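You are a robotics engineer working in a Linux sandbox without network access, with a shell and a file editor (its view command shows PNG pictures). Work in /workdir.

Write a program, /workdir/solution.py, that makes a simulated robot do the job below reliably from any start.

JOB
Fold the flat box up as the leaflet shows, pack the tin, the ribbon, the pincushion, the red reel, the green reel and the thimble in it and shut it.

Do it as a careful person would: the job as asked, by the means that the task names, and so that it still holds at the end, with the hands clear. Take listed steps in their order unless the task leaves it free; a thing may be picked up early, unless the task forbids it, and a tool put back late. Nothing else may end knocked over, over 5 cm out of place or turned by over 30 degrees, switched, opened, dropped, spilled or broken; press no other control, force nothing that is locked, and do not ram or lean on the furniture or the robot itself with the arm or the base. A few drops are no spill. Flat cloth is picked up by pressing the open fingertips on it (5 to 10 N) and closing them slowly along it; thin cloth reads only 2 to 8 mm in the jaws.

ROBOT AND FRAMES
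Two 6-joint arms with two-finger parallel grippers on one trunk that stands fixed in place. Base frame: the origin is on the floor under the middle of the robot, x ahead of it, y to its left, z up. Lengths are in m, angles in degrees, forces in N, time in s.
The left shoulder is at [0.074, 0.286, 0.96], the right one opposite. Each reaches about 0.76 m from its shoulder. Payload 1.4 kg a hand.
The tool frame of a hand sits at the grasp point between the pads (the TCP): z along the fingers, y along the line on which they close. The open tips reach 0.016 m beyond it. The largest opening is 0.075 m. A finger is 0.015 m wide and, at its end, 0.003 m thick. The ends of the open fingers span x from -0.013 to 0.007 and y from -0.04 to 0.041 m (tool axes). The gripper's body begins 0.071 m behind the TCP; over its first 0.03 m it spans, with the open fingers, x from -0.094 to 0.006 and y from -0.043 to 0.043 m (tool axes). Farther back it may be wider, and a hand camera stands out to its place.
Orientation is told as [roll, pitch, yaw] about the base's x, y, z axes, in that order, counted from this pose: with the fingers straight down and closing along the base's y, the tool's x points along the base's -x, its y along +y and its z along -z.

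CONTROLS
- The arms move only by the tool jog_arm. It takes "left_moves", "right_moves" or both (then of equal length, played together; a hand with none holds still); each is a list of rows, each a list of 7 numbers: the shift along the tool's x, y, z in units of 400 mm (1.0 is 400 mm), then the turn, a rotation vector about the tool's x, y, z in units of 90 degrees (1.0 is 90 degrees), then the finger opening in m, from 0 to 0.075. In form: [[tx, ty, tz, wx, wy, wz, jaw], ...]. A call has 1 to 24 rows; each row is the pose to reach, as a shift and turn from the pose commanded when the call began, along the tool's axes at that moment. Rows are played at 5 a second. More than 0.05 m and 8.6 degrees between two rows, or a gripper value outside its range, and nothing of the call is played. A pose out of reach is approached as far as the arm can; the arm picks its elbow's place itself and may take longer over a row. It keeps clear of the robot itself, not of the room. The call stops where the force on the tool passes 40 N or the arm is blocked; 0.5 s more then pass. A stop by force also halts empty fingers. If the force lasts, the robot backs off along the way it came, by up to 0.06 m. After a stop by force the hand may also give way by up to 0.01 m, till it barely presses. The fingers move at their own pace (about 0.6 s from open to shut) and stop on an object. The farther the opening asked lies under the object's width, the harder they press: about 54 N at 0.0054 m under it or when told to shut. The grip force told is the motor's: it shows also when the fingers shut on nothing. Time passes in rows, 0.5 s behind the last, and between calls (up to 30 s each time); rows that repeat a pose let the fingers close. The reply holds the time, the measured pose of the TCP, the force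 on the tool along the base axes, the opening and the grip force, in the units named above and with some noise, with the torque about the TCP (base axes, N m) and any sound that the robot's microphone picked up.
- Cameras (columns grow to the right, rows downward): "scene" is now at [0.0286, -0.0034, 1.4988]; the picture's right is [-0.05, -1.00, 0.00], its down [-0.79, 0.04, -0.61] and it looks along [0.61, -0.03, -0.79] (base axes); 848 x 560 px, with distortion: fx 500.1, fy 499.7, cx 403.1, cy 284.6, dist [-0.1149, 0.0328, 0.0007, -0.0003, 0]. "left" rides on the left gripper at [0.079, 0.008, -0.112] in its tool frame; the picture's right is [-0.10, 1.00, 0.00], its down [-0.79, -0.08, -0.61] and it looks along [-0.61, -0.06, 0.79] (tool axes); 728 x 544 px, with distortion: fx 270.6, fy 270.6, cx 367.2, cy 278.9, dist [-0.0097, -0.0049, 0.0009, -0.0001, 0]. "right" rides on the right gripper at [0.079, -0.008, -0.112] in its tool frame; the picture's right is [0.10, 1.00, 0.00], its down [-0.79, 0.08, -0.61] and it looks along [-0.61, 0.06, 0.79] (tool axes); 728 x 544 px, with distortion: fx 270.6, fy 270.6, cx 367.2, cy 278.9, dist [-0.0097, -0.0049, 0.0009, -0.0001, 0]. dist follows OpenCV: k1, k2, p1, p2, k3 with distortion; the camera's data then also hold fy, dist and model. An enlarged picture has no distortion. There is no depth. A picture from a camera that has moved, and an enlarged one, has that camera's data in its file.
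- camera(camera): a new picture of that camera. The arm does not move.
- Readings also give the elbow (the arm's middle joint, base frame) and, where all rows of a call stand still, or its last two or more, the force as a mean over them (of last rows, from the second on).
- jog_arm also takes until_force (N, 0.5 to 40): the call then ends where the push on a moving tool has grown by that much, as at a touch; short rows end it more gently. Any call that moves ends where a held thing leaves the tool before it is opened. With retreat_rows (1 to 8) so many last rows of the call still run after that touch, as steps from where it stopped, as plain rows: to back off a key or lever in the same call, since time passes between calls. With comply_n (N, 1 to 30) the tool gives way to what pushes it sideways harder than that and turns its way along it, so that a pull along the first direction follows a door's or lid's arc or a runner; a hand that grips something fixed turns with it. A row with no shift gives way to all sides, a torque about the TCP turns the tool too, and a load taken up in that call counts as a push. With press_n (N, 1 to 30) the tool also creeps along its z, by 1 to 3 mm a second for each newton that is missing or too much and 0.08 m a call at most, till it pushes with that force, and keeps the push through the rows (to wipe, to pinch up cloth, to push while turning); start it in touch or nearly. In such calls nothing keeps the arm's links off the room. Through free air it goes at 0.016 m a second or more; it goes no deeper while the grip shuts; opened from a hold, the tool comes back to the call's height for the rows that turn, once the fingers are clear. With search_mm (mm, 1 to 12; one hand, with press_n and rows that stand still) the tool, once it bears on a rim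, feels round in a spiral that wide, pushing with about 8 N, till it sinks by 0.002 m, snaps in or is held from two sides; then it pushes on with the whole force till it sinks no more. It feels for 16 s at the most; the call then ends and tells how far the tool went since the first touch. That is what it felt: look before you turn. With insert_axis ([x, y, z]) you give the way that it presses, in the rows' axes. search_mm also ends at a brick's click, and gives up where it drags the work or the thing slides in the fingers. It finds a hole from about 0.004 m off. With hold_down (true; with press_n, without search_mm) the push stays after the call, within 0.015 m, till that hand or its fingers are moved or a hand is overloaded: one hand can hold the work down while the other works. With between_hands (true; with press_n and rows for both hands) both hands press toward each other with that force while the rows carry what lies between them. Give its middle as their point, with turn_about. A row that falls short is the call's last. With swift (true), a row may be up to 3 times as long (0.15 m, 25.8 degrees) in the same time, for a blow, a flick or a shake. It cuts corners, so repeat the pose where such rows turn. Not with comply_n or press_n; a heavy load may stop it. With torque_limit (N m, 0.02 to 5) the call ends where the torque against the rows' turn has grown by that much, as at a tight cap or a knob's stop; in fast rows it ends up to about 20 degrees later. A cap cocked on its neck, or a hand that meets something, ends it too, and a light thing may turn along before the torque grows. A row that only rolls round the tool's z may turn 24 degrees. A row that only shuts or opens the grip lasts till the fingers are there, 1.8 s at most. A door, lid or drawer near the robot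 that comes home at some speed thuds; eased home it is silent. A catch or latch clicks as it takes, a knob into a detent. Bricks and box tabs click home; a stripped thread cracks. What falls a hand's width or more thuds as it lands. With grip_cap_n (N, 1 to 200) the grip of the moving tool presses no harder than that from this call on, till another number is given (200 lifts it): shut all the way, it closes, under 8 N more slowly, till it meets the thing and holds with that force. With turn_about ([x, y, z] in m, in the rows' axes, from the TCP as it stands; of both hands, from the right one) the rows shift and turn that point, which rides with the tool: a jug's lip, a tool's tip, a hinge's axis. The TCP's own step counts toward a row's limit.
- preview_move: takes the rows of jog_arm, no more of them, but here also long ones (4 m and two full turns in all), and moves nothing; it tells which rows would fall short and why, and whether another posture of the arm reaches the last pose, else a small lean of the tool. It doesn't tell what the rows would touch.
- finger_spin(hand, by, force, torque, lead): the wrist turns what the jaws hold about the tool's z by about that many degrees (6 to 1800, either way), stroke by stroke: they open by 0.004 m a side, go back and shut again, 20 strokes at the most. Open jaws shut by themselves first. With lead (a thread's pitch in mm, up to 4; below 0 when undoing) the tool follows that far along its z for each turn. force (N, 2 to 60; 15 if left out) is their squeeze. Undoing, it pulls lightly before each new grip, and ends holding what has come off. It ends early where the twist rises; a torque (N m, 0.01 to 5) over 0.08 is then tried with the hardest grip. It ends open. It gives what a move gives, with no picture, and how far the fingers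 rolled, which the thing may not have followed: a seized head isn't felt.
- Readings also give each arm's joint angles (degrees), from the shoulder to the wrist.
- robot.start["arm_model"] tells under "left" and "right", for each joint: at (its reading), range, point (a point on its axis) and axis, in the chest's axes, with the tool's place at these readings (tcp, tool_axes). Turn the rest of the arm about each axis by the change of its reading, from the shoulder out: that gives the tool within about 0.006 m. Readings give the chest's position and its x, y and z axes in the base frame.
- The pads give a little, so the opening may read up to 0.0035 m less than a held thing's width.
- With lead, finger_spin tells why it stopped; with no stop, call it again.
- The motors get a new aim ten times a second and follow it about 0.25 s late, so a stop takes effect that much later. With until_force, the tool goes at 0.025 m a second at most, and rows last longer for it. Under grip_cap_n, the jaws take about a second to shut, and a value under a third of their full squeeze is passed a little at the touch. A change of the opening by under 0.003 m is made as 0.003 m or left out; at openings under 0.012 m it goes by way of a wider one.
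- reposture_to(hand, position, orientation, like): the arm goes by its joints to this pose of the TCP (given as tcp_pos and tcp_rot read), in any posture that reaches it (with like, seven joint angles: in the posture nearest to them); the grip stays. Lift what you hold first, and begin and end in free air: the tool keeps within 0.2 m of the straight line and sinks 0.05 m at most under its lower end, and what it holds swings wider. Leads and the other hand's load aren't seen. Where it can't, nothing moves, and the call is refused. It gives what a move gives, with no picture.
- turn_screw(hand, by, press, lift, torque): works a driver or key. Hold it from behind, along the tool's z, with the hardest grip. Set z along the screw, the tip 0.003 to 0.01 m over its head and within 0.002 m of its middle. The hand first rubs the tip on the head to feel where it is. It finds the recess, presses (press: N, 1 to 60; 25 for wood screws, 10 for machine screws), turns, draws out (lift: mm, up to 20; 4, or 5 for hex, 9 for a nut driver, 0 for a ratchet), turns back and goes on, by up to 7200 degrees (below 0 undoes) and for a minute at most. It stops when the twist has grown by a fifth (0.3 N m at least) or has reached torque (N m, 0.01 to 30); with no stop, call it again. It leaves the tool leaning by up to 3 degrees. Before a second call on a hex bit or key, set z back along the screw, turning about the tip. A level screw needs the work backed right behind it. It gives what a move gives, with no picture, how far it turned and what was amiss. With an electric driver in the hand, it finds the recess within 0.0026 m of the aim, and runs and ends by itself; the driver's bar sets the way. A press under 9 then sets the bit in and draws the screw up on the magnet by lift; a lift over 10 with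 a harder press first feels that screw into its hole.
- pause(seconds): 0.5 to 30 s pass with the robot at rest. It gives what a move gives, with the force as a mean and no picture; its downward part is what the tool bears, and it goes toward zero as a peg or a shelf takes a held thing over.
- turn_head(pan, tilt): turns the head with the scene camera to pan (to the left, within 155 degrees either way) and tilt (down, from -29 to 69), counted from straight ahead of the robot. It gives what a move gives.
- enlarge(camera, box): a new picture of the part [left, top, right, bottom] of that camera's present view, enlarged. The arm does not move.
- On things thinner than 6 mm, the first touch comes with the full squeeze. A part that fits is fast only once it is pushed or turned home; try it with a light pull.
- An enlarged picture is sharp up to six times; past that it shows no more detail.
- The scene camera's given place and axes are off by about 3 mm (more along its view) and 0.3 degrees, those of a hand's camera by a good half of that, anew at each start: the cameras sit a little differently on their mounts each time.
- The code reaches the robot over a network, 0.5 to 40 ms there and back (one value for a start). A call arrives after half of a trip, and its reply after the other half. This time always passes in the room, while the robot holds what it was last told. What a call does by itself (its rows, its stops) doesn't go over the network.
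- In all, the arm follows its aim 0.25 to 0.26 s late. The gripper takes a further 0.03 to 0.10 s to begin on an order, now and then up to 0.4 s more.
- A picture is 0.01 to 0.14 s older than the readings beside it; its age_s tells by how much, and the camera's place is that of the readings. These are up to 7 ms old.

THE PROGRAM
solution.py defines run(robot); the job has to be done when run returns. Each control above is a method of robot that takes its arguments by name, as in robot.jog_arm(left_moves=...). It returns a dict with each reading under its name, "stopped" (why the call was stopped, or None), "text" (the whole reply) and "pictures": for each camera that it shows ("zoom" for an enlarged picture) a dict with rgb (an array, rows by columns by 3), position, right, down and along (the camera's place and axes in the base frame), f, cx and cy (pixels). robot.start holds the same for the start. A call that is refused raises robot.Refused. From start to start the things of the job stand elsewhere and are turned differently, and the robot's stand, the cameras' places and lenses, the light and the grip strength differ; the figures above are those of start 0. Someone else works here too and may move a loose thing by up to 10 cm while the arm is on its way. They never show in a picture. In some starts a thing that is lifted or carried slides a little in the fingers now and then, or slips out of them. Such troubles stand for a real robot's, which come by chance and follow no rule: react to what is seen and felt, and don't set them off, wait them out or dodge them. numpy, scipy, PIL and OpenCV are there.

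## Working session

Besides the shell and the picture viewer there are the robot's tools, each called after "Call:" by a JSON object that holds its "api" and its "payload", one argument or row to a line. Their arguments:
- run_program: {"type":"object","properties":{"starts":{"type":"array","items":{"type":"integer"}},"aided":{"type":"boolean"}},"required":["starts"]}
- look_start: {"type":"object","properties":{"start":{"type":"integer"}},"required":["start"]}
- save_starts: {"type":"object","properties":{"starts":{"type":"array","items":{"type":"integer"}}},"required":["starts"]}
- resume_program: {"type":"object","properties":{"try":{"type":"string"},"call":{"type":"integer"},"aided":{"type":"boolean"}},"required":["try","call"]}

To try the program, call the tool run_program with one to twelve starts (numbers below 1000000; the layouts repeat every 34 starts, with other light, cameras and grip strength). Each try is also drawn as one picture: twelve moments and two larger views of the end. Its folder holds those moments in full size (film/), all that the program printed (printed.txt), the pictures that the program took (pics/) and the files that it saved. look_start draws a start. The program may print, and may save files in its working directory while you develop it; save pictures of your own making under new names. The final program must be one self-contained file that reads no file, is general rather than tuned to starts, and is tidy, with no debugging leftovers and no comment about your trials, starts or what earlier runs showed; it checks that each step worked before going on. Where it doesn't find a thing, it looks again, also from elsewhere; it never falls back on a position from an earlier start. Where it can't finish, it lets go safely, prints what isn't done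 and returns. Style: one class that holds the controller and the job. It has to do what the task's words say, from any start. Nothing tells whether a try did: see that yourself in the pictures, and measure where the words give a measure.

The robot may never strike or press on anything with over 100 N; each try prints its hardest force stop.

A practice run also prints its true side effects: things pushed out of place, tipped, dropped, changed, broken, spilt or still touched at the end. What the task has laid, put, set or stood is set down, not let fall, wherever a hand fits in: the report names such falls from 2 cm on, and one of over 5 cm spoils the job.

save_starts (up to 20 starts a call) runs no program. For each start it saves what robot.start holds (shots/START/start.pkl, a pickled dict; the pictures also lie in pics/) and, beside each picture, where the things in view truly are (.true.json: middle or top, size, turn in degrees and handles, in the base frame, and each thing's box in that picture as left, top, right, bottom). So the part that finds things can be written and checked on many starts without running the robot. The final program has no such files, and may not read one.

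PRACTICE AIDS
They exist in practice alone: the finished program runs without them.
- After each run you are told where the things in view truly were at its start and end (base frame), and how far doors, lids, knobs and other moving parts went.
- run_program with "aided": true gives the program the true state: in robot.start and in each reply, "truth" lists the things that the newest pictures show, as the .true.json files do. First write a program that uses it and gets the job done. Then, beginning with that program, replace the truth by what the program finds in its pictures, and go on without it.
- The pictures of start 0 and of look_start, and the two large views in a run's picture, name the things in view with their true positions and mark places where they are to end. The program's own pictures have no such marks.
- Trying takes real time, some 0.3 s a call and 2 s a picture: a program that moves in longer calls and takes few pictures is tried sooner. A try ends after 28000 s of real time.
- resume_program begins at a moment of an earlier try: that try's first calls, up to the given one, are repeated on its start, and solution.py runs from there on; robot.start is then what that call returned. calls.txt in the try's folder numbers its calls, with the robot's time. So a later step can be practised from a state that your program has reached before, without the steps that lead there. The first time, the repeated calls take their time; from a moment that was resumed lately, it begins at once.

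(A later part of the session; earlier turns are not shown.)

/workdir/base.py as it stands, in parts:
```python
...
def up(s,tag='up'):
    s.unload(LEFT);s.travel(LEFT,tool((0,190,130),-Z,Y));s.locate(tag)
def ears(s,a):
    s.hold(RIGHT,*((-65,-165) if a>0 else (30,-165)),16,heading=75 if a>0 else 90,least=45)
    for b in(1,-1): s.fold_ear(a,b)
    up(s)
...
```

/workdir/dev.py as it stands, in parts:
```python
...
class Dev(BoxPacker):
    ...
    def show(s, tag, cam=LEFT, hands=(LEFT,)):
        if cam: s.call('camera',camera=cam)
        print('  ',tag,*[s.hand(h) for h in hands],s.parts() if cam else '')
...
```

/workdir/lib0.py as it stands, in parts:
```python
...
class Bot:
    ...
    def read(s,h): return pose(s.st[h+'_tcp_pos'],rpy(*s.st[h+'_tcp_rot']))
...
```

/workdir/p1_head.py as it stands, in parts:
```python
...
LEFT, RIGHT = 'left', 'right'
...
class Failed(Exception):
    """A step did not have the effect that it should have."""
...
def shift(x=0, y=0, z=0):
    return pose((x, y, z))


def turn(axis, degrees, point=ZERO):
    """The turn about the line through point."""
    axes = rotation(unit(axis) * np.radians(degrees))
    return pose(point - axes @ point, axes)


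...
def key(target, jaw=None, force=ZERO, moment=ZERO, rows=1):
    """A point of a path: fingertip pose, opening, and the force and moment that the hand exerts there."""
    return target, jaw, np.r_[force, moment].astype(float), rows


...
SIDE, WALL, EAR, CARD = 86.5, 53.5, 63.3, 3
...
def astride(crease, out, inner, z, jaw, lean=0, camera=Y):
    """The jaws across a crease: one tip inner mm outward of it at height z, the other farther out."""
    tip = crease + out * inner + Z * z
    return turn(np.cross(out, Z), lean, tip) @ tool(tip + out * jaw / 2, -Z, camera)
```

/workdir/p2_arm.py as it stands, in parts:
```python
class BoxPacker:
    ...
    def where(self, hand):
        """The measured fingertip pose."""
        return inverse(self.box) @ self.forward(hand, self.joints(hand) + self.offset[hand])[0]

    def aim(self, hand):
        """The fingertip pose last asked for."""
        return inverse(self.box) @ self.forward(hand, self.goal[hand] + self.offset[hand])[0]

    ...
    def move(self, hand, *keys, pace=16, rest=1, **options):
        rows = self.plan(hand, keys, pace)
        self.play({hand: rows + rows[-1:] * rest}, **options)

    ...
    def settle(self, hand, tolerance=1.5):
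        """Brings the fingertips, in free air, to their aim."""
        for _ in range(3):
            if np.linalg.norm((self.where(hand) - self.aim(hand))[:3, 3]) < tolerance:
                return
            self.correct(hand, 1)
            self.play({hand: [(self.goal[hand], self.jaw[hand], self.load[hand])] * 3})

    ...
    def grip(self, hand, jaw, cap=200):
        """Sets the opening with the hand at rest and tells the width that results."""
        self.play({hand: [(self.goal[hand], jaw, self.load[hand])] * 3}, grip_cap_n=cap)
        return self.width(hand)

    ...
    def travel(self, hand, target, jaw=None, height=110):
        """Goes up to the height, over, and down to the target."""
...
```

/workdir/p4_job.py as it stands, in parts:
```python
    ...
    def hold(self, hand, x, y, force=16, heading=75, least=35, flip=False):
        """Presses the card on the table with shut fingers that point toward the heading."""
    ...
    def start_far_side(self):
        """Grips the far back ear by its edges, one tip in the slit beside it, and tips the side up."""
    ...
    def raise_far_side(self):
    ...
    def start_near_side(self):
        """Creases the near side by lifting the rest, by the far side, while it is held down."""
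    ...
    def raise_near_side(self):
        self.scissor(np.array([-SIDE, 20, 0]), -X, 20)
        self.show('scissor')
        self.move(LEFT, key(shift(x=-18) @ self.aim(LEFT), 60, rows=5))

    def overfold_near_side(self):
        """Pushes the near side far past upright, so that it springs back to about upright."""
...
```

```bash
cd /workdir && cat p1_head.py p2_arm.py
```

```text
"""Folds a flat mailer box, packs six sewing things in it and shuts it. Lengths are in mm."""
import cv2
import numpy as np
from scipy.spatial.transform import Rotation

LEFT, RIGHT = 'left', 'right'
HANDS = (LEFT, RIGHT)
X, Y, Z = np.eye(3)
ZERO = np.zeros(3)


class Failed(Exception):
    """A step did not have the effect that it should have."""


def unit(v):
    return np.asarray(v, float) / np.linalg.norm(v)


def sin(degrees):
    return np.sin(np.radians(degrees))


def cos(degrees):
    return np.cos(np.radians(degrees))


def rotation(vector):
    return cv2.Rodrigues(np.asarray(vector, float))[0]


def rotation_vector(matrix):
    return Rotation.from_matrix(matrix).as_rotvec()


def pose(position=ZERO, axes=np.eye(3)):
    result = np.eye(4)
    result[:3, :3], result[:3, 3] = axes, position
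    return result


def shift(x=0, y=0, z=0):
    return pose((x, y, z))


def turn(axis, degrees, point=ZERO):
    """The turn about the line through point."""
    axes = rotation(unit(axis) * np.radians(degrees))
    return pose(point - axes @ point, axes)


def apply(frame, points):
    return np.asarray(points, float) @ frame[:3, :3].T + frame[:3, 3]


def inverse(frame):
    return pose(-frame[:3, 3] @ frame[:3, :3], frame[:3, :3].T)


def blend(a, b, share):
    return pose(a[:3, 3] + share * (b[:3, 3] - a[:3, 3]),
                a[:3, :3] @ rotation(share * rotation_vector(a[:3, :3].T @ b[:3, :3])))


def stages(a, b, length, degrees):
    """How many steps of that length and turn lead from one pose to the other."""
    angle = np.degrees(np.linalg.norm(rotation_vector(a[:3, :3].T @ b[:3, :3])))
    return max(1, int(np.ceil(max(np.linalg.norm(b[:3, 3] - a[:3, 3]) / length, angle / degrees))))


def tool(tip, along, camera):
    """The pose with the fingertips at tip, the fingers pointing along and the camera on the given side."""
    z = unit(along)
    x = unit(camera - z * (z @ camera))
    return pose(tip, np.c_[x, np.cross(z, x), z])


def leaning(toward, degrees):
    """Straight down, tipped so that the fingers point that many degrees toward a level direction."""
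    return unit(toward) * sin(degrees) - Z * cos(degrees)


def key(target, jaw=None, force=ZERO, moment=ZERO, rows=1):
    """A point of a path: fingertip pose, opening, and the force and moment that the hand exerts there."""
    return target, jaw, np.r_[force, moment].astype(float), rows


# The arms.
MOVING = [0, 1, 3, 4, 5, 6]                                # the joints of a reading that exist
STIFFNESS = np.array([80e3, 80e3, 80e3, 10e3, 10e3, 10e3])   # N mm per radian
FRICTION = np.radians([0.22, 1.35, 1.0, 0.8, 0.75, 0.85])    # how far a joint trails its command
TIP = shift(-3, 0, 12.5)                                   # between the fingertips, in the tool frame
DOWN = np.diag([-1.0, 1, -1])                              # the tool's axes at roll, pitch and yaw 0
OPEN = 75
PARK = {LEFT: tool((300, 520, 900), leaning((1, 1, 0), 15), -X - Y),
        RIGHT: tool((300, -400, 900), leaning((1, 0, 0), 15), -X)}

# The blank: where its creases lie, and how wide the panels are.
SIDE, WALL, EAR, CARD = 86.5, 53.5, 63.3, 3
FRONT, BACK, LID, FLAP, WING = -66.5, 66.5, 119.6, 243.1, 82


def mirrored(half):
    return half + [(-x, y) for x, y in half[::-1]]


def blank():
    """Each panel: its parent, a point of its crease, the way outward from that, and its outline when flat."""
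    panels = {
        'base': (None, ZERO, X, mirrored([(SIDE, FRONT), (SIDE, BACK)])),
        'front': ('base', FRONT * Y, -Y, mirrored([(SIDE, FRONT), (88, -71.5), (88, -119.5)])),
        'top': ('front', -119.5 * Y, -Y, mirrored([(84, -119.5), (84, -126.3)])),
        'inner': ('top', -126.3 * Y, -Y, mirrored([(83.5, -126.3), (81.2, -177), (66, -177), (62.8, -180),
                                                   (32.8, -180), (28.5, -177)])),
        'back': ('base', BACK * Y, Y, mirrored([(87, BACK), (87, LID)])),
        'lid': ('back', LID * Y, Y, mirrored([(83, LID), (83, FLAP)])),
        'flap': ('lid', FLAP * Y, Y, mirrored([(77.3, FLAP), (65.5, 287.7)]))}
    for sign, name in ((1, 'far'), (-1, 'near')):
        def outline(points, along=1):
            return [(sign * x, along * y) for x, y in points]
        panels[name + ' side'] = ('base', sign * SIDE * X, sign * X,
                                  outline([(SIDE, -63.5), (140, -63.5), (140, 63.5), (SIDE, 63.5)]))
        panels[name + ' wing'] = ('lid', sign * WING * X, sign * X, outline([
            (WING, 126.3), (92, 128.3), (100, 133.5), (109, 143.5), (118.5, 158), (127.6, 176), (127.6, 218.7), (WING, 237.5)]))
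        for along, end in ((1, ' back ear'), (-1, ' front ear')):
            panels[name + end] = (name + ' side', along * EAR * Y, along * Y,
                                  outline([(90, EAR), (138.2, EAR), (138.2, 103), (128, 123), (90, 123)], along))
    return panels


PANELS = blank()


def folded(angles):
    """How each panel is moved from where it lies flat, with the creases at these angles."""
    frames = {}
    for name, (parent, point, out, _) in PANELS.items():
        fold = turn(np.cross(out, Z), angles.get(name, 0), point + Z * CARD / 2)
        frames[name] = frames[parent] @ fold if parent else fold
    return frames


def astride(crease, out, inner, z, jaw, lean=0, camera=Y):
    """The jaws across a crease: one tip inner mm outward of it at height z, the other farther out."""
    tip = crease + out * inner + Z * z
    return turn(np.cross(out, Z), lean, tip) @ tool(tip + out * jaw / 2, -Z, camera)


class BoxPacker:
    """Controller, vision and job. Paths are given in the frame self.box: its origin is on the table
    under the middle of the box's base, x runs along the front wall and y toward the lid."""

    def __init__(self, robot):
        self.robot = robot
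        self.state = dict(robot.start)
        self.box = shift(z=740)
        self.chain, self.offset = {}, {}
        self.goal, self.sent, self.jaw = {}, {}, {}
        self.load, self.bias, self.lead, self.strain = {}, {}, {}, {}
        chest = pose(np.multiply(self.state['chest position'], 1000), np.transpose(self.state['chest axes']))
        for hand in HANDS:
            model = robot.start['arm_model'][hand]
            axes = np.array(model['axis'])[MOVING] @ chest[:3, :3].T
            end = Rotation.from_matrix(np.transpose(model['tool_axes'])).as_matrix()
            self.chain[hand] = dict(
                zero=np.radians(model['at'])[MOVING], limits=np.radians(model['range'])[MOVING].T,
                points=apply(chest, np.array(model['point'])[MOVING] * 1000),
                axes=axes / np.linalg.norm(axes, axis=1)[:, None],
                tip=chest @ pose(np.multiply(model['tcp'], 1000), end) @ TIP)
            self.offset[hand] = np.zeros(6)
            self.jaw[hand] = self.width(hand)

    # ---------------------------------------------------------------- readings and kinematics

    def call(self, name, **arguments):
        reply = getattr(self.robot, name)(**arguments)
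        self.state.update(reply)
        return reply

    def width(self, hand):
        return self.state[hand + '_grip_width'] * 1000

    def forward(self, hand, joints):
        """The fingertip pose and its Jacobian at these joint angles."""
        chain, frame, points, axes = self.chain[hand], np.eye(4), [], []
        for point, axis, angle in zip(chain['points'], chain['axes'], joints - chain['zero']):
            points.append(apply(frame, point))
            axes.append(frame[:3, :3] @ axis)
            step = rotation(axis * angle)
            frame = frame @ pose(point - step @ point, step)
        frame = frame @ chain['tip']
        return frame, np.vstack([np.cross(axes, frame[:3, 3] - points).T, np.transpose(axes)])

    def solve(self, hand, target, joints, offset=None, firm=200):
        """The readings nearest to joints that put the fingertips at target (base frame), within
        the joints' ranges, and the miss that remains; firm is the mm that a radian counts for."""
        offset = self.offset[hand] if offset is None else offset
        low, high = self.chain[hand]['limits'] + np.radians([[2, 2, 10, 1, 5, 2], [-2, -2, -5, -1, -5, -2]])
        weights = np.array([1, 1, 1, firm, firm, firm])
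        joints = np.clip(joints, low, high)
        for _ in range(40):
            frame, jacobian = self.forward(hand, joints + offset)
            miss = weights * np.r_[target[:3, 3] - frame[:3, 3], rotation_vector(target[:3, :3] @ frame[:3, :3].T)]
            jacobian = jacobian * weights[:, None]
            for _ in range(2):
                step = np.linalg.solve(jacobian.T @ jacobian + 10 * np.eye(6), jacobian.T @ miss)
                jacobian[:, ((joints <= low) & (step < 0)) | ((joints >= high) & (step > 0))] = 0
            if np.abs(step).max() < 2e-5:
                break
            joints = np.clip(joints + step * min(1, 0.4 / np.abs(step).max()), low, high)
        return joints, np.abs(miss).max()

    def posture(self, hand, target, firm=200):
        """As solve, from a plain elbow-up posture whose roll suits the target."""
        chain = self.chain[hand]
        away = target[:3, 3] - 200 * target[:3, 2] - chain['points'][0]
        heading = np.arctan2(away[1], away[0])
        joints = np.r_[heading * np.sign(chain['axes'][0][2]), np.radians([35, 85, 50, 90, 0])]
        camera = self.forward(hand, joints)[0][:3, :3].T @ target[:3, 0]
        joints[5] = -np.arctan2(camera[1], camera[0]) * np.sign(-chain['axes'][5] @ chain['tip'][:3, 2])
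        return self.solve(hand, target, joints, firm=firm)

    def reaches(self, hand, *targets):
        return all(self.posture(hand, self.box @ target)[1] < 0.5 for target in targets)

    def joints(self, hand):
        """The joint readings, sharpened by the finer reading of the tool's pose."""
        axes = Rotation.from_euler('xyz', self.state[hand + '_tcp_rot'], degrees=True).as_matrix() @ DOWN
        read = pose(np.multiply(self.state[hand + '_tcp_pos'], 1000), axes) @ TIP
        joints = np.radians(self.state[hand + '_joint angles'])[MOVING]
        frame, jacobian = self.forward(hand, joints)
        miss = np.r_[read[:3, 3] - frame[:3, 3], rotation_vector(axes @ frame[:3, :3].T)]
        weights = np.array([1, 1, 1, 200, 200, 200])
        jacobian = jacobian * weights[:, None]
        return joints + np.linalg.solve(jacobian.T @ jacobian + 1e3 * np.eye(6), jacobian.T @ (miss * weights))

    def where(self, hand):
        """The measured fingertip pose."""
        return inverse(self.box) @ self.forward(hand, self.joints(hand) + self.offset[hand])[0]

    def aim(self, hand):
        """The fingertip pose last asked for."""
        return inverse(self.box) @ self.forward(hand, self.goal[hand] + self.offset[hand])[0]

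    # ---------------------------------------------------------------- motion

    def relax(self, hand):
        """Makes the command equal to where the arm stands."""
        joints = np.radians(self.state[hand + '_joint angles'])[MOVING]
        sent = self.forward(hand, joints)[0] @ inverse(TIP)
        angles = Rotation.from_matrix(sent[:3, :3] @ DOWN).as_euler('xyz', degrees=True)
        self.call('reposture_to', hand=hand, position=(sent[:3, 3] / 1000).tolist(),
                  orientation=angles.tolist(), like=self.state[hand + '_joint angles'])
        self.goal[hand], self.sent[hand] = joints, sent
        for store in (self.load, self.bias, self.lead, self.strain):
            store[hand] = np.zeros(6)

    def commands(self, hand, joints, load):
        """The tool pose to send so that the soft joints come to rest at joints while exerting load."""
        strain = self.forward(hand, joints)[1].T @ load / STIFFNESS + self.bias[hand]
        change = 10 * (joints - self.goal[hand]) + strain - self.strain[hand]
        self.lead[hand] = np.clip(self.lead[hand] + np.clip(change, -0.025, 0.025), -FRICTION, FRICTION)
        self.goal[hand], self.strain[hand], self.load[hand] = joints, strain, load
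        low, high = self.chain[hand]['limits'] + np.radians([[0.5, 0.5, 4, 0.3, 1, 0.5], [-0.5, -0.5, -1, -0.3, -1, -0.5]])
        return self.forward(hand, np.clip(joints + strain + self.lead[hand], low, high))[0] @ inverse(TIP)

    def play(self, plans, **options):
        """Plays, for one hand or both, rows of (joints, opening, load in the base frame)."""
        rows = {hand: [] for hand in plans}
        last = {hand: self.sent[hand] for hand in plans}
        for i in range(max(map(len, plans.values()))):
            now = {hand: plan[min(i, len(plan) - 1)] for hand, plan in plans.items()}
            targets = {hand: self.commands(hand, joints, load) for hand, (joints, _, load) in now.items()}
            count = max(stages(last[hand], targets[hand], 48, 8.3) for hand in plans)
            for hand in plans:
                self.jaw[hand] = float(np.clip(now[hand][1], 0, OPEN))
                rows[hand] += [(blend(last[hand], targets[hand], (k + 1) / count), self.jaw[hand]) for k in range(count)]
            last = targets
        for first in range(0, len(rows[hand]), 24):
            moves = {}
            for hand in plans:
                part = rows[hand][first:first + 24]
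                steps = [inverse(self.sent[hand]) @ target for target, _ in part]
                moves[hand + '_moves'] = [
                    np.r_[step[:3, 3] / 400, rotation_vector(step[:3, :3]) / (np.pi / 2), jaw / 1000].tolist()
                    for step, (_, jaw) in zip(steps, part)]
                self.sent[hand] = part[-1][0]
            stopped = self.call('jog_arm', **moves, **options)['stopped']
            if stopped:
                for hand in plans:
                    self.relax(hand)
                raise Failed(f'the arm was stopped: {stopped}')

    def plan(self, hand, keys, pace=16):
        """Rows along straight lines through the keys."""
        joints, jaw, load = self.goal[hand], self.jaw[hand], self.load[hand]
        start, rows = self.box @ self.aim(hand), []
        for target, next_jaw, next_load, least in keys:
            target = self.box @ target
            next_jaw = jaw if next_jaw is None else next_jaw
            next_load = (next_load.reshape(2, 3) @ self.box[:3, :3].T).ravel()
            count = max(least, stages(start, target, pace, pace / 4))
            for share in np.linspace(0, 1, count + 1)[1:]:
                joints, miss = self.solve(hand, blend(start, target, share), joints)
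                if miss > 8:
                    raise Failed(f'the {hand} hand cannot reach {target[:3, 3].round()}')
                rows.append((joints, jaw + share * (next_jaw - jaw), load + share * (next_load - load)))
            start, jaw, load = target, next_jaw, next_load
        return rows

    def move(self, hand, *keys, pace=16, rest=1, **options):
        rows = self.plan(hand, keys, pace)
        self.play({hand: rows + rows[-1:] * rest}, **options)

    def correct(self, hand, gain=0.8):
        """Adds what the arm lags behind its aim to the commands that follow."""
        most = np.radians([3, 4, 4, 12, 12, 8])
        self.bias[hand] = np.clip(self.bias[hand] + gain * (self.goal[hand] - self.joints(hand)), -most, most)

    def settle(self, hand, tolerance=1.5):
        """Brings the fingertips, in free air, to their aim."""
        for _ in range(3):
            if np.linalg.norm((self.where(hand) - self.aim(hand))[:3, 3]) < tolerance:
                return
            self.correct(hand, 1)
            self.play({hand: [(self.goal[hand], self.jaw[hand], self.load[hand])] * 3})

    def track(self, hand, keys, stride=3, **options):
        """Moves through the keys against a load that is only roughly known."""
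        for first in range(0, len(keys), stride):
            self.move(hand, *keys[first:first + stride], **options)
            self.correct(hand)

    def grip(self, hand, jaw, cap=200):
        """Sets the opening with the hand at rest and tells the width that results."""
        self.play({hand: [(self.goal[hand], jaw, self.load[hand])] * 3}, grip_cap_n=cap)
        return self.width(hand)

    def unload(self, hand):
        """Eases off all force."""
        bias, load = self.bias[hand], self.load[hand]
        if bias.any() or load.any():
            jacobian = self.forward(hand, self.goal[hand])[1]
            self.load[hand] = load + np.linalg.lstsq(jacobian.T, bias * STIFFNESS, rcond=1e-5)[0]
            self.bias[hand] = np.zeros(6)
            self.move(hand, key(self.aim(hand), rows=3), rest=0)

    def travel(self, hand, target, jaw=None, height=110):
        """Goes up to the height, over, and down to the target."""
        self.unload(hand)
        start, target = self.box @ self.aim(hand), self.box @ target
        final, miss = self.posture(hand, target)
        if miss > 8:
            raise Failed(f'the {hand} hand cannot reach {target[:3, 3].round()}')
        level = max(self.box[2, 3] + height, min(start[2, 3], target[2, 3]))
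        columns = []
        for frame, joints in ((start, self.goal[hand]), (target, final)):
            rise = max(0, level - frame[2, 3])
            columns.append([joints])
            for z in np.linspace(0, rise, int(np.ceil(rise / 25)) + 1)[1:]:
                columns[-1].append(self.solve(hand, shift(z=z) @ frame, columns[-1][-1], firm=30)[0])
        first, last = columns[0][-1], columns[1][-1]
        ends = [self.forward(hand, joints + self.offset[hand])[0] for joints in (first, last)]
        count = max(stages(*ends, 36, 360), int(np.degrees(np.abs(last - first).max()) / 6) + 1)
        over = []
        for share in np.linspace(0, 1, count + 1)[1:-1]:
            joints = first + share * (last - first)
            frame = self.forward(hand, joints + self.offset[hand])[0]
            frame[2, 3] = ends[0][2, 3] + share * (ends[1][2, 3] - ends[0][2, 3])
            over.append(self.solve(hand, frame, joints, firm=30)[0])
        jaw = self.jaw[hand] if jaw is None else jaw
        rows = [(joints, self.jaw[hand], np.zeros(6)) for joints in columns[0]]
        rows += [(joints, jaw, np.zeros(6)) for joints in over + columns[1][::-1] + [final] * 2]
        self.play({hand: rows})

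    def park(self, hand, height=110):
        self.travel(hand, inverse(self.box) @ PARK[hand], height=height)
```

```bash
cd /workdir && cat p4_job.py dev.py base.py exp.py e2.py mk.py
```

```text
    # ---------------------------------------------------------------- handling card

    def hold(self, hand, x, y, force=16, heading=75, least=35, flip=False):
        """Presses the card on the table with shut fingers that point toward the heading."""
        toward = X * cos(heading) + Y * sin(heading)
        for lean in range(least, 56, 5):
            target = tool((x, y, CARD + 1), leaning(toward, lean), np.cross(Z, toward) * (1 if flip == (hand == LEFT) else -1))
            if self.reaches(hand, shift(*toward * 15) @ target):
                break
        self.travel(hand, shift(z=14) @ target, jaw=0)
        self.settle(hand, 3)
        self.move(hand, key(target, rows=3), key(target, force=-Z * force, rows=4))

    def pinch(self, hand, target, jaw=50, thick=CARD):
        """Takes a standing panel by its faces from above."""
        self.travel(hand, target, jaw)
        self.settle(hand, 2.5)
        width = self.grip(hand, 0)
        if not thick - 2.5 < width < thick + 3.5:
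            raise Failed(f'the {hand} hand holds {width:.1f} mm instead of the card')

    def scissor(self, crease, out, angle):
        """Stands a slightly raised side wall up: one tip stays in the crease, the other closes on it."""
        def across(inner, z, jaw, lean=-2):
            return astride(crease, out, inner, z, jaw, lean)
        span, fold = WALL * cos(angle), np.cross(out, Z)
        self.travel(LEFT, across(-8, 12, OPEN), OPEN)
        self.settle(LEFT)
        self.move(LEFT, key(across(-6, CARD, OPEN), force=-4 * Z, rows=3),
                  key(across(-1.5, CARD, span + 6), span + 6, -10 * Z, rows=4),
                  key(across(-1.5, CARD, span), span, -10 * Z, rows=2),
                  key(across(-1.5, max(6, WALL * (1 - sin(angle)) - 3), 0, 0), 0, -3 * Z, 300 * fold, rows=10),
                  rest=2, grip_cap_n=200)
        if not 0.5 < self.width(LEFT) < 10:
            raise Failed('the side wall did not come up')

    def stroke(self, crease, out, radius, axes, angles, moment):
        """Keys along which shut fingers push a panel round its crease."""
        keys = []
        for angle in angles:
            along, normal = out * cos(angle) + Z * sin(angle), Z * cos(angle) - out * sin(angle)
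            gap = CARD / 2 + np.abs(normal @ axes) @ [10, 2.5, 0]
            tip = crease + Z * CARD / 2 + along * radius - normal * gap
            keys.append(key(pose(tip, axes), force=normal * moment * (0.4 + angle / 150) / radius))
        return keys

    # ---------------------------------------------------------------- the side walls

    def start_far_side(self):
        """Grips the far back ear by its edges, one tip in the slit beside it, and tips the side up."""
        crease = np.array([SIDE, 98, 0])
        self.hold(RIGHT, 20, -45, heading=85, least=40)
        self.travel(LEFT, astride(crease, X, -5, 12, 66, -2), 66)
        self.settle(LEFT)
        down = astride(crease, X, -5, CARD, 66, -2)
        self.move(LEFT, key(down, force=-5 * Z, rows=3), key(down, force=-12 * Z, moment=-150 * Y, rows=2))
        width = self.grip(LEFT, 0, cap=30)
        self.show('shut', 0)
        if not 43 < width < 50:
            raise Failed('the ear was not caught')

        def tipped(angle, jaw=width, lift=0):
            return turn(-Y, angle, crease + Z * CARD / 2) @ astride(crease, X, 3.5, CARD / 2 + lift, jaw)
        self.move(LEFT, key(tipped(0), force=-4 * Z, moment=-90 * Y, rows=2),
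                  *[key(tipped(angle), force=-4 * Z, moment=-(300 + 2 * angle) * Y) for angle in range(4, 53, 4)], rest=8)
        self.show('top')
        self.move(LEFT, *[key(tipped(angle), force=-2 * Z) for angle in range(48, 19, -4)])
        self.show('back')
        self.jaw[LEFT] = width
        self.move(LEFT, key(tipped(20, 56), 56, rows=3), key(tipped(20, 56, 20), rows=6), key(tipped(5, 56, 60)))
        self.show('out')

    def raise_far_side(self):
        crease = np.array([SIDE, 40, 0])
        self.scissor(crease, X, 20)
        self.show('scissor')
        upright = self.aim(LEFT)

        def tipped(angle):
            return turn(-Y, angle - 90, crease + Z * CARD / 2) @ upright
        keys = [key(tipped(angle), force=-5 * Z, moment=-(250 + 2 * angle) * Y) for angle in range(94, 151, 4)]
        self.track(LEFT, keys, 5)
        self.call('pause', seconds=3)
        self.show('over')
        self.unload(LEFT)
        self.move(LEFT, *[key(tipped(angle)) for angle in range(146, 89, -4)])

    def start_near_side(self):
        """Creases the near side by lifting the rest, by the far side, while it is held down."""
        self.hold(RIGHT, -105, -35, 14, heading=70, least=25, flip=True)
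        held = self.aim(LEFT)

        def lifted(angle):
            return shift(2 * SIDE * (cos(angle) - 1), 0, 2 * SIDE * sin(angle)) @ turn(-Y, angle / 4, SIDE * X) @ held
        self.track(LEFT, [key(lifted(angle), force=1.5 * Z, moment=-100 * Y) for angle in range(4, 53, 4)], 5)
        self.call('pause', seconds=2)
        self.show('lifted')
        self.unload(LEFT)
        self.move(LEFT, *[key(lifted(angle)) for angle in range(48, 19, -4)])
        self.unload(RIGHT)
        self.park(RIGHT)
        self.move(LEFT, *[key(lifted(angle)) for angle in range(16, -1, -4)])
        self.grip(LEFT, 30)

    def raise_near_side(self):
        self.scissor(np.array([-SIDE, 20, 0]), -X, 20)
        self.show('scissor')
        self.move(LEFT, key(shift(x=-18) @ self.aim(LEFT), 60, rows=5))

    def overfold_near_side(self):
        """Pushes the near side far past upright, so that it springs back to about upright."""
        self.hold(RIGHT, -15, -40, 20, heading=85)
        axes = tool(ZERO, leaning(-Y, 20), -Y)[:3, :3]
        keys = self.stroke(np.array([-SIDE, 25, 0]), -X, 42, axes, np.arange(42, 157, 6), 200)
        self.travel(LEFT, shift(x=-14) @ keys[0][0], 0)
        self.track(LEFT, keys)
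        self.call('pause', seconds=3)
        self.show('over')
        self.unload(LEFT)
        self.move(LEFT, *[key(target) for target, *_ in keys[-3:4:-2]])

    def fold_ear(self, across, lengthwise):
        """Takes an ear from above and turns it well past square."""
        hinge = np.array([across * SIDE, lengthwise * EAR, 0])
        camera = lengthwise * across * Y
        grip = tool(hinge + lengthwise * 42 * Y + 38 * Z, leaning(-camera, 15), camera)

        def turned(angle):
            return turn(across * lengthwise * Z, angle, hinge) @ grip
        self.pinch(LEFT, shift(x=12 * across) @ turned(8), 60)
        self.move(LEFT, *[key(turned(angle)) for angle in range(14, 147, 6)], pace=24, rest=8)
        self.show('ear')
        self.move(LEFT, *[key(turned(angle)) for angle in range(140, 79, -6)], pace=24)
        self.grip(LEFT, 30)


import pickle, base64, time
np.set_printoptions(precision=1, suppress=True, linewidth=200)
class Dev(BoxPacker):
    def __init__(s, robot):
        s.log=[];s.ckpt={};s.count=0;s.truth={}
        if SAVED:
            s.__dict__.update(pickle.loads(base64.b64decode(SAVED)));s.robot=robot;s.state.update(robot.start)
        else:
            BoxPacker.__init__(s, robot)
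    def call(s, name, **k):
        r=BoxPacker.call(s, name, **k);s.count+=1
        x=[l for l in r['text'].split('\n') if l and not l.startswith(('clock','left','right','chest','head','stops so far','stopped'))]
        if x and name=='jog_arm': print('   note',' '.join(x)[:150])
        if r.get('pictures') and name in('camera','enlarge'):
            s.truth={t['name'].replace('flat box ',''):t for t in r.get('truth') or []}
            s.log.append(dict(pic=list(r['pictures'].values())[0],cam=k['camera'],truth=r.get('truth'),count=s.count,box=s.box.copy(),joints={h:s.joints(h) for h in HANDS},state={a:b for a,b in s.state.items() if a not in('pictures','truth','text','arm_model')}))
        return r
    def mark(s, name):
        d={k:v for k,v in s.__dict__.items() if k not in('robot','log','ckpt')};d['state']={a:b for a,b in s.state.items() if a not in('pictures','truth','text')}
        s.ckpt[name]=(s.count,pickle.dumps(d));print('#',name,s.count,'t%.0f'%s.state['clock'])
    def parts(s):
        o=' '.join('%s=%.0f'%(''.join(w[0] for w in n.split()),t['now']) for n,t in s.truth.items() if 'now' in t and abs(t['now'])>1.5)
        t=s.truth.get('flat box')
        if t:
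            c=apply(inverse(s.box),np.multiply(t['centre'],1000));o+=' box(%.0f,%.0f,%.0f y%.0f t%.0f)'%(*c,t['yaw']-np.degrees(np.arctan2(s.box[1,0],s.box[0,0])),t['tilt'])
        return o
    def hand(s,h):
        return '%s(%.0f,%.0f,%.1f) e(%.0f,%.0f,%.0f) w%.1f f(%.0f,%.0f,%.0f)'%(h[0],*s.where(h)[:3,3],*(s.where(h)-s.aim(h))[:3,3],s.width(h),*s.state[h+'_contact_force'])
    def show(s, tag, cam=LEFT, hands=(LEFT,)):
        if cam: s.call('camera',camera=cam)
        print('  ',tag,*[s.hand(h) for h in hands],s.parts() if cam else '')
    def zoom(s, tag='', at=(0,0,30), size=170):
        if not hasattr(s,'sc'): s.sc={k:v for k,v in s.call('camera',camera='scene')['pictures']['scene'].items() if k!='rgb'}
        p=s.sc;d=np.array([p['right'],p['down'],p['along']])@(apply(s.box,at)-np.multiply(p['position'],1000));u=d[:2]/d[2]*p['f']+[p['cx'],p['cy']];r=size*p['f']/d[2]
        s.call('enlarge',camera='scene',box=np.clip([u[0]-r,u[1]-r*.66,u[0]+r,u[1]+r*.66],0,[848,560,848,560]).tolist());print('  ',tag,s.parts())
    def locate(s, tag='locate', cam=LEFT):
        s.call('camera',camera=cam)
        if 'flat box' not in s.truth: s.call('camera',camera='scene')
        print('  ',tag,s.parts());t=s.truth.get('flat box')
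        if t: s.box=shift(t['centre'][0]*1000,t['centre'][1]*1000,740)@turn(Z,t['yaw'])
def run(robot):
    d=Dev(robot)
    try:
        go=START is None
        for name,step in STEPS:
            go=go or name==START
            if go:
                d.mark(name)
                if name==STOP: break
                step(d)
        else: d.mark('end')
    except Failed as e: print('FAILED',e)
    finally:
        pickle.dump(d.log,open('log.pkl','wb'));pickle.dump(d.ckpt,open('ckpt.pkl','wb'))
def begin(s):
    s.offset={'left': np.radians([-0.34, 0.15, 0.7, -0.84, 0.55, 3.64]), 'right': np.radians([-2.09, 0.73, 0.8, 2.84, 0.0, 2.44])}
    for h in HANDS: s.relax(h)
    s.call('turn_head',pan=25,tilt=62)
    s.park(RIGHT)
    s.box=shift(356,97,740)@turn(Z,-3.2)
def drag(s,spot,motion,N=10):
    t=tool((*spot,CARD),-Z,-X)
    s.travel(LEFT,shift(z=10)@t,OPEN)
    s.move(LEFT,key(t,rows=3),key(t,force=-N*Z,rows=3))
    s.track(LEFT,[key(turn(Z,motion[2]*f,np.array([*spot,0])+np.array([*motion[:2],0])*f)@shift(motion[0]*f,motion[1]*f)@t,force=-N*Z) for f in np.linspace(0,1,13)[1:]],4)
    s.show('dragged',0);s.unload(LEFT);s.move(LEFT,key(shift(z=80)@s.aim(LEFT)));s.locate(str(motion))
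def drags(s):
    drag(s,(0,0),(30,100,0))
    drag(s,(0,0),(0,0,40))
    drag(s,(0,180),(0,0,-40))
    drag(s,(0,0),(0,60,-20))
    for i in range(2):
        m=inverse(s.box)@shift(390,200,740);drag(s,(0,0),(m[0,3],m[1,3],np.degrees(np.arctan2(m[1,0],m[0,0]))))
def up(s,tag='up'):
    s.unload(LEFT);s.travel(LEFT,tool((0,190,130),-Z,Y));s.locate(tag)
def ears(s,a):
    s.hold(RIGHT,*((-65,-165) if a>0 else (30,-165)),16,heading=75 if a>0 else 90,least=45)
    for b in(1,-1): s.fold_ear(a,b)
    up(s)
def fin(s): s.park(RIGHT);s.park(LEFT);s.zoom()
def trial(s,yaw=0,tilt=0,N=12,lean=-2.6,M=0,slow=0,cam=1,cap=30):
    crease=np.array([SIDE,98,0]);c=np.array([114,98,0])
    def T(z,inner=-5,jaw=66): return turn(Z,yaw,c)@turn(X,tilt,c+Z*z)@astride(crease,X,inner,z+10*sin(abs(tilt)),jaw,lean,cam*Y)
    s.travel(LEFT,T(12),66,height=25);s.settle(LEFT)
    s.move(LEFT,key(T(CARD),force=-5*Z,rows=3),key(T(CARD),force=-N*Z,moment=-M*Y,rows=3))
    w=s.where(LEFT);a='%.0f %.1f lean %.1f yaw %.1f'%(w[0,3],w[2,3],np.degrees(np.arcsin(w[0,2])),np.degrees(np.arcsin(-w[0,0]*cam)))
    if slow: s.move(LEFT,key(T(CARD),40,-N*Z,-M*Y,rows=slow),rest=2,grip_cap_n=cap);wd=s.width(LEFT)
    else: wd=s.grip(LEFT,0,cap)
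    w=s.where(LEFT);print(dict(yaw=yaw,tilt=tilt,N=N,lean=lean,M=M,slow=slow,cam=cam),a,'-> w %.1f x %.0f z %.1f lean %.1f'%(wd,w[0,3],w[2,3],np.degrees(np.arcsin(w[0,2]))))
    s.jaw[LEFT]=wd;s.move(LEFT,key(s.where(LEFT),wd,rows=2),key(shift(x=3)@s.where(LEFT),wd+6,rows=2),key(shift(x=3,z=25)@s.where(LEFT),rows=4))
def trials(s):
    s.hold(RIGHT,20,-45,heading=85,least=40)
    for k in (dict(M=150,lean=-2),dict(),dict(N=20),dict(N=20,slow=8),dict(N=20,yaw=4),dict(N=20,yaw=-4),dict(N=20,tilt=7),dict(N=20,tilt=-7),dict(N=20,lean=-5),dict(N=20,lean=0),dict(cam=-1,M=150,lean=-2),dict(cam=-1,N=20)): trial(s,**k)
    up(s)
STEPS=[('far',trials)]
# mk.py [run step] [stop=name]: builds solution.py; with run+step it embeds that checkpoint and prints the call to resume from
import sys,glob,pickle,base64
a=[x for x in sys.argv[1:] if '=' not in x];o=dict(x.split('=') for x in sys.argv[1:] if '=' in x);saved=start=None
if a:
    d=sorted(glob.glob('runs/*'))[-1] if a[0]=='-' else glob.glob(f'runs/{int(a[0]):03d}_*')[0]
    n,b=pickle.load(open(d+'/ckpt.pkl','rb'))[a[1]];saved=base64.b64encode(b).decode();start=a[2] if len(a)>2 else a[1];print('resume',d[5:],n)
src=''.join(open(f).read() for f in('p1_head.py','p2_arm.py','p3_see.py','p4_job.py','dev.py','base.py',o.get('exp','exp')+'.py'))
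open('solution.py','w').write(src+f'\nSAVED={saved!r}\nSTART={start!r}\nSTOP={o.get("stop")!r}\n')
```

```bash
cd /workdir && cat exp.py; echo ----; cat dry.py; echo ----; cat v.py pp.sh; ls runs | tail -5; tail -c 300 solution.py
```

```text
----
# kinematic mock: dry.py [x,y,yaw] [-v]; reports limits, hand-hand and plate clearances per step
import pickle,sys,numpy as np,base64
G={};exec(open('solution.py').read(),G);globals().update({k:G[k] for k in('pose','rotation','rotation_vector','Rotation','inverse','apply','TIP','DOWN','HANDS','shift','turn','Z')})
BOX=[np.array(a.split(','),float) for a in sys.argv[1:] if ',' in a]
def links(K,h,q):
    c=K.chain[h];T=np.eye(4);P=[];A=[]
    for p,a,d in zip(c['points'],c['axes'],q-c['zero']):
        P.append(apply(T,p));A.append(T[:3,:3]@a);R=rotation(a*d);T=T@pose(p-R@p,R)
    return T@c['tip']@inverse(TIP),P,A
def spheres(K,h,q,jaw):
    T,P,A=links(K,h,q);L=[]
    for s in(-1,1):
        L+=[(-3,s*(jaw/2+2),8,6),(-8,s*(jaw/2+4),-8,10),(-8,s*(jaw/2+7),-30,13),(-32,s*(jaw/2+7),-32,13)]+[(x,s*(jaw/2+12),-58,14) for x in(-8,-30,-52,-74)]
    L+=[(x,y,-84,16) for x in(-10,-44,-78) for y in(-29,0,29)]+[(-44,0,z,31) for z in(-105,-130,-155)]+[(90,0,-122,18),(55,0,-127,8),(20,0,-127,8)]
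    L=np.array(L);C2=[P[4],P[4]-A[4]*40,P[3]]+[P[3]+(P[2]-P[3])*f for f in(.2,.4,.6,.8,1)]
    return np.vstack([apply(T,L[:,:3]),C2]),np.r_[L[:,3],[32,34]+[36]*6]
class Mock:
    class Refused(Exception):pass
    def __init__(s,n):
        s.start=pickle.load(open(f'shots/{n}/start.pkl','rb'));s.K=G['BoxPacker'](s);s.pics=s.start['pictures']
        if G['SAVED']: d=pickle.loads(base64.b64decode(G['SAVED']));s.start=d['state'];s.K.chain=d['chain'];s.K.state=dict(s.start)
        s.st=dict(s.start);s.q={h:s.K.joints(h) for h in HANDS};s.T={h:links(s.K,h,s.q[h])[0] for h in HANDS};s.jaw={h:75 for h in HANDS};s.reset();s.card=None
    def reset(s): s.m=dict(hands=(999,0),plate=(999,0),low=(999,0),far=(0,0),card=(999,0))
    def sense(s,h):
        q=s.dev.goal[h];T=links(s.K,h,q)[0];s.st[h+'_tcp_pos']=(T[:3,3]/1000).tolist();s.st[h+'_tcp_rot']=Rotation.from_matrix(T[:3,:3]@DOWN).as_euler('xyz',degrees=True).tolist();s.st[h+'_joint angles']=np.insert(np.degrees(q),2,0).tolist()
    def row(s,plans):
        for i in range(max(map(len,plans.values()))):
            for h,p in plans.items(): s.q[h],s.jaw[h],_=p[min(i,len(p)-1)]
            (a,ra),(b,rb)=[spheres(s.K,h,s.q[h]+s.dev.offset[h],s.jaw[h]) for h in HANDS];n=s.dev.count
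            dd=np.linalg.norm(a[:,None]-b,axis=2)-ra[:,None]-rb
            if round(dd.min())<s.m['hands'][0]: s.worst=(a,ra,b,rb,s.dev.box.copy(),np.unravel_index(dd.argmin(),dd.shape))
            s.m['hands']=min(s.m['hands'],(round((np.linalg.norm(a[:,None]-b,axis=2)-ra[:,None]-rb).min()),n))
            for h,c,r in(('l',a,ra),('r',b,rb)):
                s.m['plate']=min(s.m['plate'],(round((np.hypot(np.maximum(c[:,0]-160,0),np.maximum(np.abs(c[:,2]-885)-10,0))-r).min()),n,h))
                s.m['low']=min(s.m['low'],(round((c[8:,2]-r[8:])[np.r_[4:8,8:len(r)-8]].min()-740),n,h))
            if s.card is not None:
                for h,c,r in(('l',a,ra),('r',b,rb)):
                    k=np.r_[2:8,10:len(r)] if h==G.get('WATCH',{}).get(s.name,'r') else np.r_[16:len(r)]
                    s.m['card']=min(s.m['card'],(round((np.linalg.norm(c[k,None]-apply(s.dev.box,s.card),axis=2)-r[k,None]).min()),n,h))
            s.m['far']=max(s.m['far'],(round((a[:,0]+ra)[a[:,2]<950].max(initial=0)),n))
    def jog_arm(s,**k):
        for h in HANDS:
            if h+'_moves' in k: s.sense(h);s.st[h+'_grip_width']=s.dev.jaw[h]/1000 or Width()
        return dict(s.st,text='',stopped=None)
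    def camera(s,camera): return dict(s.st,text='',pictures={camera:s.pics[camera]})
    def enlarge(s,camera,box): return dict(s.st,text='',pictures={'zoom':s.pics[camera]})
    def __getattr__(s,n): return lambda **k:dict(s.st,text='')
class Width(float):
    def __new__(c,v=.003): return float.__new__(c,v)
    def __mul__(s,o): return Width(float(s)*o)
    def __lt__(s,o): return True
    def __gt__(s,o): return True
import cv2
exec(open('model0.py').read().split('def project')[0]);PICS=[]
def draw(name,a,ra,b,rb,B,ij):
    im=np.full((520,330,3),255,np.uint8);k=.6;c=B[:3,3]
    top=lambda p:(int(165-(p[1]-c[1])*k),int(150-(p[0]-c[0])*k));side=lambda p:(int(165-(p[1]-c[1])*k),int(515-(p[2]-740)*k))
    cv2.polylines(im,[np.array([top(p) for p in apply(B,np.c_[OUT*1000,0*OUT[:,0]])])],True,(0,150,0));cv2.line(im,top([160,900]),top([160,-900]),(0,0,0))
    for f in(top,side):
        for P,R,col,i in((a,ra,(200,0,0),ij[0]),(b,rb,(0,0,200),ij[1])):
            for j,(p,r) in enumerate(zip(P,R)): cv2.circle(im,f(p),int(r*k),col,2 if j==i else 1)
    cv2.putText(im,name,(3,15),0,.6,(0,0,0));return im
M=Mock(19);D=G['Dev'];play,mark,init=D.play,D.mark,D.__init__
def init2(s,r): init(s,r);M.dev=s
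def play2(s,plans,**k): M.row(plans);play(s,plans,**k)
def mark2(s,name):
    if M.m['hands'][0]<999: print('  %-8s'%M.name,*['%s %s'%(k,'/'.join(map(str,v))) for k,v in M.m.items()],'!!' if M.m['hands'][0]<15 or M.m['plate'][0]<25 else '')
    if M.m['hands'][0]<60: PICS.append(draw(M.name,*M.worst))
    M.reset();M.name=name
    if name in G.get('FOLDS',{}):
        F=G['folded'](G['FOLDS'][name]);C=[]
        for n,(_,_,_,o) in G['PANELS'].items():
            o=np.c_[o,np.full(len(o),1.5)];e=np.vstack([np.linspace(a,b,int(np.linalg.norm(a-b)/8)+2) for a,b in zip(o,np.roll(o,1,0))]);C.append(apply(F[n],e))
        C=np.vstack(C);M.card=C[C[:,2]>8]
    if BOX and name not in('begin',):
        b=BOX[min(len(BOX)-1,getattr(s,'phase',0))];s.box=shift(*b[:2],740)@turn(Z,b[2])
D.play,D.mark,D.__init__=play2,mark2,init2
G['print']=print if '-v' in sys.argv else lambda *a,**k:print(*a,'in',M.name,M.dev.count) if a[0]=='FAILED' else None
G['pickle']=type('P',(),dict(dump=staticmethod(lambda *a:None),loads=staticmethod(pickle.loads),dumps=staticmethod(lambda *a:b'')));G['open']=lambda *a:None
G['run'](M)
if PICS: cv2.imwrite('tmp/m1.png',np.hstack(PICS[:6]))
----
import sys,glob,cv2,numpy as np
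from montage import montage
# v.py run cols width idx... (index into the pictures taken)
d=sorted(glob.glob('runs/*'))[-1] if sys.argv[1]=='-' else glob.glob(f'runs/{int(sys.argv[1]):03d}_*')[0]
F=[f for f in sorted(glob.glob(d+'/pics/*.png')) if '/000_' not in f];print(d,len(F))
I=[int(a) for a in sys.argv[4:]] or range(len(F));O=[]
for i in I:
    im=cv2.imread(F[i]);im=np.clip(255*(im/255.)**.75*1.1,0,255).astype(np.uint8)
    if im.shape[:2]!=(565,848): im=cv2.resize(im[:int(im.shape[1]*565/848)],(848,565))
    cv2.putText(im,f'{i} '+F[i].split('/')[-1][:-4],(5,25),0,.9,(0,255,255),2);O.append(im)
montage(O,'tmp/m1.png',int(sys.argv[2]),int(sys.argv[3]))
d=$(ls -d runs/* | tail -1); head -${1:-60} $d/printed.txt | cut -c1-170
025_start19
026_start19
027_start19
028_start19
029_start19
YnWMBnN0cmFpbpR9lChqGAEAAGoEAQAAagcBAABLAIWUagkBAACHlFKUKEsBSwaFlGoRAQAAiUMwAAAAAAAAAAAAAAAAAAAAAAAAAAAAAAAAAAAAAAAAAAAAAAAAAAAAAAAAAAAAAAAAlHSUYmo9AQAAagQBAABqBwEAAEsAhZRqCQEAAIeUUpQoSwFLBoWUahEBAACJQzAAAAAAAAAAAAAAAAAAAAAAAAAAAAAAAAAAAAAAAAAAAAAAAAAAAAAAAAAAAAAAAACUdJRidXUu'
START='far'
STOP=None
```

Call:
{"api": "resume_program", "payload": {
  "try": "029_start19",
  "call": 55,
  "aided": true
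}}

```text
start 19: the program ran to its end; ended at 227 s after 69 calls; force stops 1, the hardest at 45 N; side effects: kit box is still touched; kit box right back ear is still touched; picture: runs/030_start19/film.png
truly, at the start (base frame, m): flat box middle [0.356, 0.097, 0.741], turned -3.0 degrees; tin middle [0.455, -0.147, 0.75], turned -59.0 degrees; flat box inside top [0.356, 0.099, 0.743], turned -3.0 degrees; ribbon middle [0.536, -0.123, 0.75], turned -149.0 degrees; pincushion middle [0.611, -0.041, 0.754], turned -13.0 degrees; red reel middle [0.578, -0.215, 0.755], turned -128.0 degrees; green reel middle [0.695, -0.074, 0.755], turned -25.0 degrees; thimble middle [0.322, -0.168, 0.751], turned -140.0 degrees; flat box left side middle [0.243, 0.103, 0.741], turned to -0.0 degrees (shut 90.0, open 0.0); flat box back wall middle [0.361, 0.19, 0.741], turned to -0.0 degrees (shut 90.0, open 0.0); flat box left back ear middle [0.249, 0.196, 0.741], turned to 0.0 degrees (shut 90.0, open 0.0); flat box front wall middle [0.351, 0.004, 0.741], turned to -0.0 degrees (shut 90.0, open 0.0); flat box left front ear middle [0.238, 0.011, 0.741], turned to -0.0 degrees (shut 90.0, open 0.0); flat box wall top middle [0.349, -0.026, 0.741], turned to -0.0 degrees (shut 90.0, open 0.0); flat box right side middle [0.469, 0.091, 0.741], turned to -0.0 degrees (shut 90.0, open 0.0); flat box inner wall middle [0.347, -0.055, 0.741], turned to -0.0 degrees (shut 90.0, open 0.0)
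truly, at the end (base frame, m): flat box middle [0.401, 0.207, 0.742], turned -4.0 degrees; tin middle [0.455, -0.147, 0.75], turned -59.0 degrees; flat box inside top [0.401, 0.209, 0.743], turned -4.0 degrees; pincushion middle [0.611, -0.041, 0.754], turned -13.0 degrees; green reel middle [0.695, -0.074, 0.755], turned -25.0 degrees; thimble middle [0.322, -0.168, 0.751], turned -140.0 degrees; flat box right back ear middle [0.52, 0.292, 0.742], turned to 0.1 degrees (shut 90.0, open 0.0); flat box front wall middle [0.394, 0.114, 0.742], turned to 0.0 degrees (shut 90.0, open 0.0); flat box wall top middle [0.392, 0.084, 0.742], turned to -0.0 degrees (shut 90.0, open 0.0); flat box right lid wing middle [0.514, 0.384, 0.742], turned to 0.1 degrees (shut 90.0, open 0.0); flat box right side middle [0.514, 0.2, 0.742], turned to -0.0 degrees (shut 90.0, open 0.0); flat box inner wall middle [0.39, 0.055, 0.742], turned to -0.0 degrees (shut 90.0, open 0.0); flat box right front ear middle [0.507, 0.107, 0.742], turned to 0.1 degrees (shut 90.0, open 0.0); flat box back wall middle [0.407, 0.3, 0.742], turned to -0.0 degrees (shut 90.0, open 0.0); flat box left front ear middle [0.282, 0.122, 0.742], turned to 0.0 degrees (shut 90.0, open 0.0); flat box left side middle [0.288, 0.215, 0.742], turned to 0.0 degrees (shut 90.0, open 0.0)
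truly, parts that move: flat box left side turns from 90 (shut) to 0 (open) degrees: -0 at the start, -0 to -0 on the way, 0 at the end; flat box back wall turns from 90 (shut) to 0 (open) degrees: -0 at the start, -0 to -0 on the way, -0 at the end; flat box left back ear turns from 90 (shut) to 0 (open) degrees: 0 at the start, 0 to 0 on the way, 0 at the end; flat box front wall turns from 90 (shut) to 0 (open) degrees: -0 at the start, -0 to -0 on the way, 0 at the end; flat box left front ear turns from 90 (shut) to 0 (open) degrees: -0 at the start, -0 to -0 on the way, 0 at the end; flat box wall top turns from 90 (shut) to 0 (open) degrees: -0 at the start, -0 to -0 on the way, -0 at the end; flat box right side turns from 90 (shut) to 0 (open) degrees: -0 at the start, -0 to 0.2 on the way, -0 at the end; flat box inner wall turns from 90 (shut) to 0 (open) degrees: -0 at the start, -0 to -0 on the way, -0 at the end
# far 55 t88
{'yaw': 0, 'tilt': 0, 'N': 12, 'lean': -2, 'M': 150, 'slow': 0, 'cam': 1} 108 -1.2 lean -2.9 yaw 0.0 -> w 46.4 x 112 z -1.8 lean -2.1
{'yaw': 0, 'tilt': 0, 'N': 12, 'lean': -2.6, 'M': 0, 'slow': 0, 'cam': 1} 109 -1.1 lean -3.4 yaw 0.1 -> w 0.3 x 123 z -0.3 lean -0.6
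{'yaw': 0, 'tilt': 0, 'N': 20, 'lean': -2.6, 'M': 0, 'slow': 0, 'cam': 1} 107 -2.9 lean -4.3 yaw -0.1 -> w 38.1 x 107 z -3.9 lean -4.2
{'yaw': 0, 'tilt': 0, 'N': 20, 'lean': -2.6, 'M': 0, 'slow': 8, 'cam': 1} 108 -3.8 lean -4.1 yaw -0.1 -> w 42.2 x 109 z -3.2 lean -3.9
{'yaw': 4, 'tilt': 0, 'N': 20, 'lean': -2.6, 'M': 0, 'slow': 0, 'cam': 1} 112 -2.4 lean -3.9 yaw 4.4 -> w 37.1 x 112 z -3.4 lean -4.0
{'yaw': -4, 'tilt': 0, 'N': 20, 'lean': -2.6, 'M': 0, 'slow': 0, 'cam': 1} 109 -2.7 lean -3.8 yaw -4.2 -> w 40.6 x 111 z -3.2 lean -3.5
{'yaw': 0, 'tilt': 7, 'N': 20, 'lean': -2.6, 'M': 0, 'slow': 0, 'cam': 1} 108 -3.1 lean -3.9 yaw 0.2 -> w 46.4 x 116 z -3.6 lean -2.1
{'yaw': 0, 'tilt': -7, 'N': 20, 'lean': -2.6, 'M': 0, 'slow': 0, 'cam': 1} 110 -1.3 lean -3.3 yaw 0.1 -> w 46.4 x 113 z -2.1 lean -2.7
{'yaw': 0, 'tilt': 0, 'N': 20, 'lean': -5, 'M': 0, 'slow': 0, 'cam': 1} 110 -2.9 lean -5.8 yaw -0.2 -> w 36.5 x 117 z -3.5 lean -4.2
FAILED the arm was stopped: stopped in row 1 (left hand): the force on the tool passed its limit at 45 N (the readings are from after the stop); the commanded pose is now the measured one
```

```bash
cd /workdir
python3 - <<'E'
s=open('p4_job.py').read()
a=s.index("        crease = np.array([SIDE, 98, 0])\n        self.hold(RIGHT, 20")
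b=s.index("        self.move(LEFT, key(tipped(0), force=-4")
s=s[:a]+'''        crease = np.array([SIDE, 92, 0])

        def across(inner, z, jaw, lean=0):
            return turn(X, 9, crease + Z * z) @ astride(crease, X, inner, z + 1.5, jaw, lean)
        self.hold(RIGHT, 20, -45, heading=85, least=40)
        for lean, force in ((-2, 14), (-1, 16), (-3, 14), (0, 14)):
            self.travel(LEFT, across(-5, 12, 66, lean), 66, height=25 if self.aim(LEFT)[2, 3] < 40 else 110)
            self.settle(LEFT)
            down = across(-5, CARD, 66, lean)
            self.move(LEFT, key(down, force=-5 * Z, rows=3), key(down, force=-force * Z, moment=-150 * Y, rows=2))
            width = self.grip(LEFT, 0, cap=30)
            self.show('shut', 0)
            if 44 < width < 50:
                break
            self.jaw[LEFT] = width
            self.move(LEFT, key(self.where(LEFT), width + 6, rows=3), key(shift(z=25) @ self.where(LEFT), rows=4))
        else:
            raise Failed('the ear was not caught')

        def tipped(angle, jaw=width, lift=0):
            return turn(-Y, angle, crease + Z * CARD / 2) @ across(3.5, CARD / 2 + lift, jaw)
'''+s[b:]
open('p4_job.py','w').write(s)
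E
cat > exp.py <<'E'
STEPS=[('begin',begin),('drags',drags),
('far',lambda s:s.start_far_side()),
('far2',lambda s:s.raise_far_side()),
('near',lambda s:(s.start_near_side(),up(s))),
('near2',lambda s:(s.raise_near_side(),up(s))),
('over',lambda s:(s.overfold_near_side(),up(s))),
('ears',lambda s:ears(s,1)),
('ears2',lambda s:ears(s,-1)),
('fin',fin)]
E
python3 mk.py 29 far stop=ears && python3 dry.py
```

```text
resume 029_start19 55
  far      hands 36/60 plate 94/55/r low 19/60/l far 593/59 card 999/0 
  far2     hands 19/72 plate 49/72/l low 23/72/l far 594/68 card 999/0 
  near     hands -2/78 plate 21/78/r low 43/77/r far 532/93 card 999/0 !!
  near2    hands 479/96 plate 55/96/l low 60/97/l far 469/100 card 999/0 
  over     hands 66/113 plate 64/105/l low 50/104/r far 469/105 card 999/0 
```

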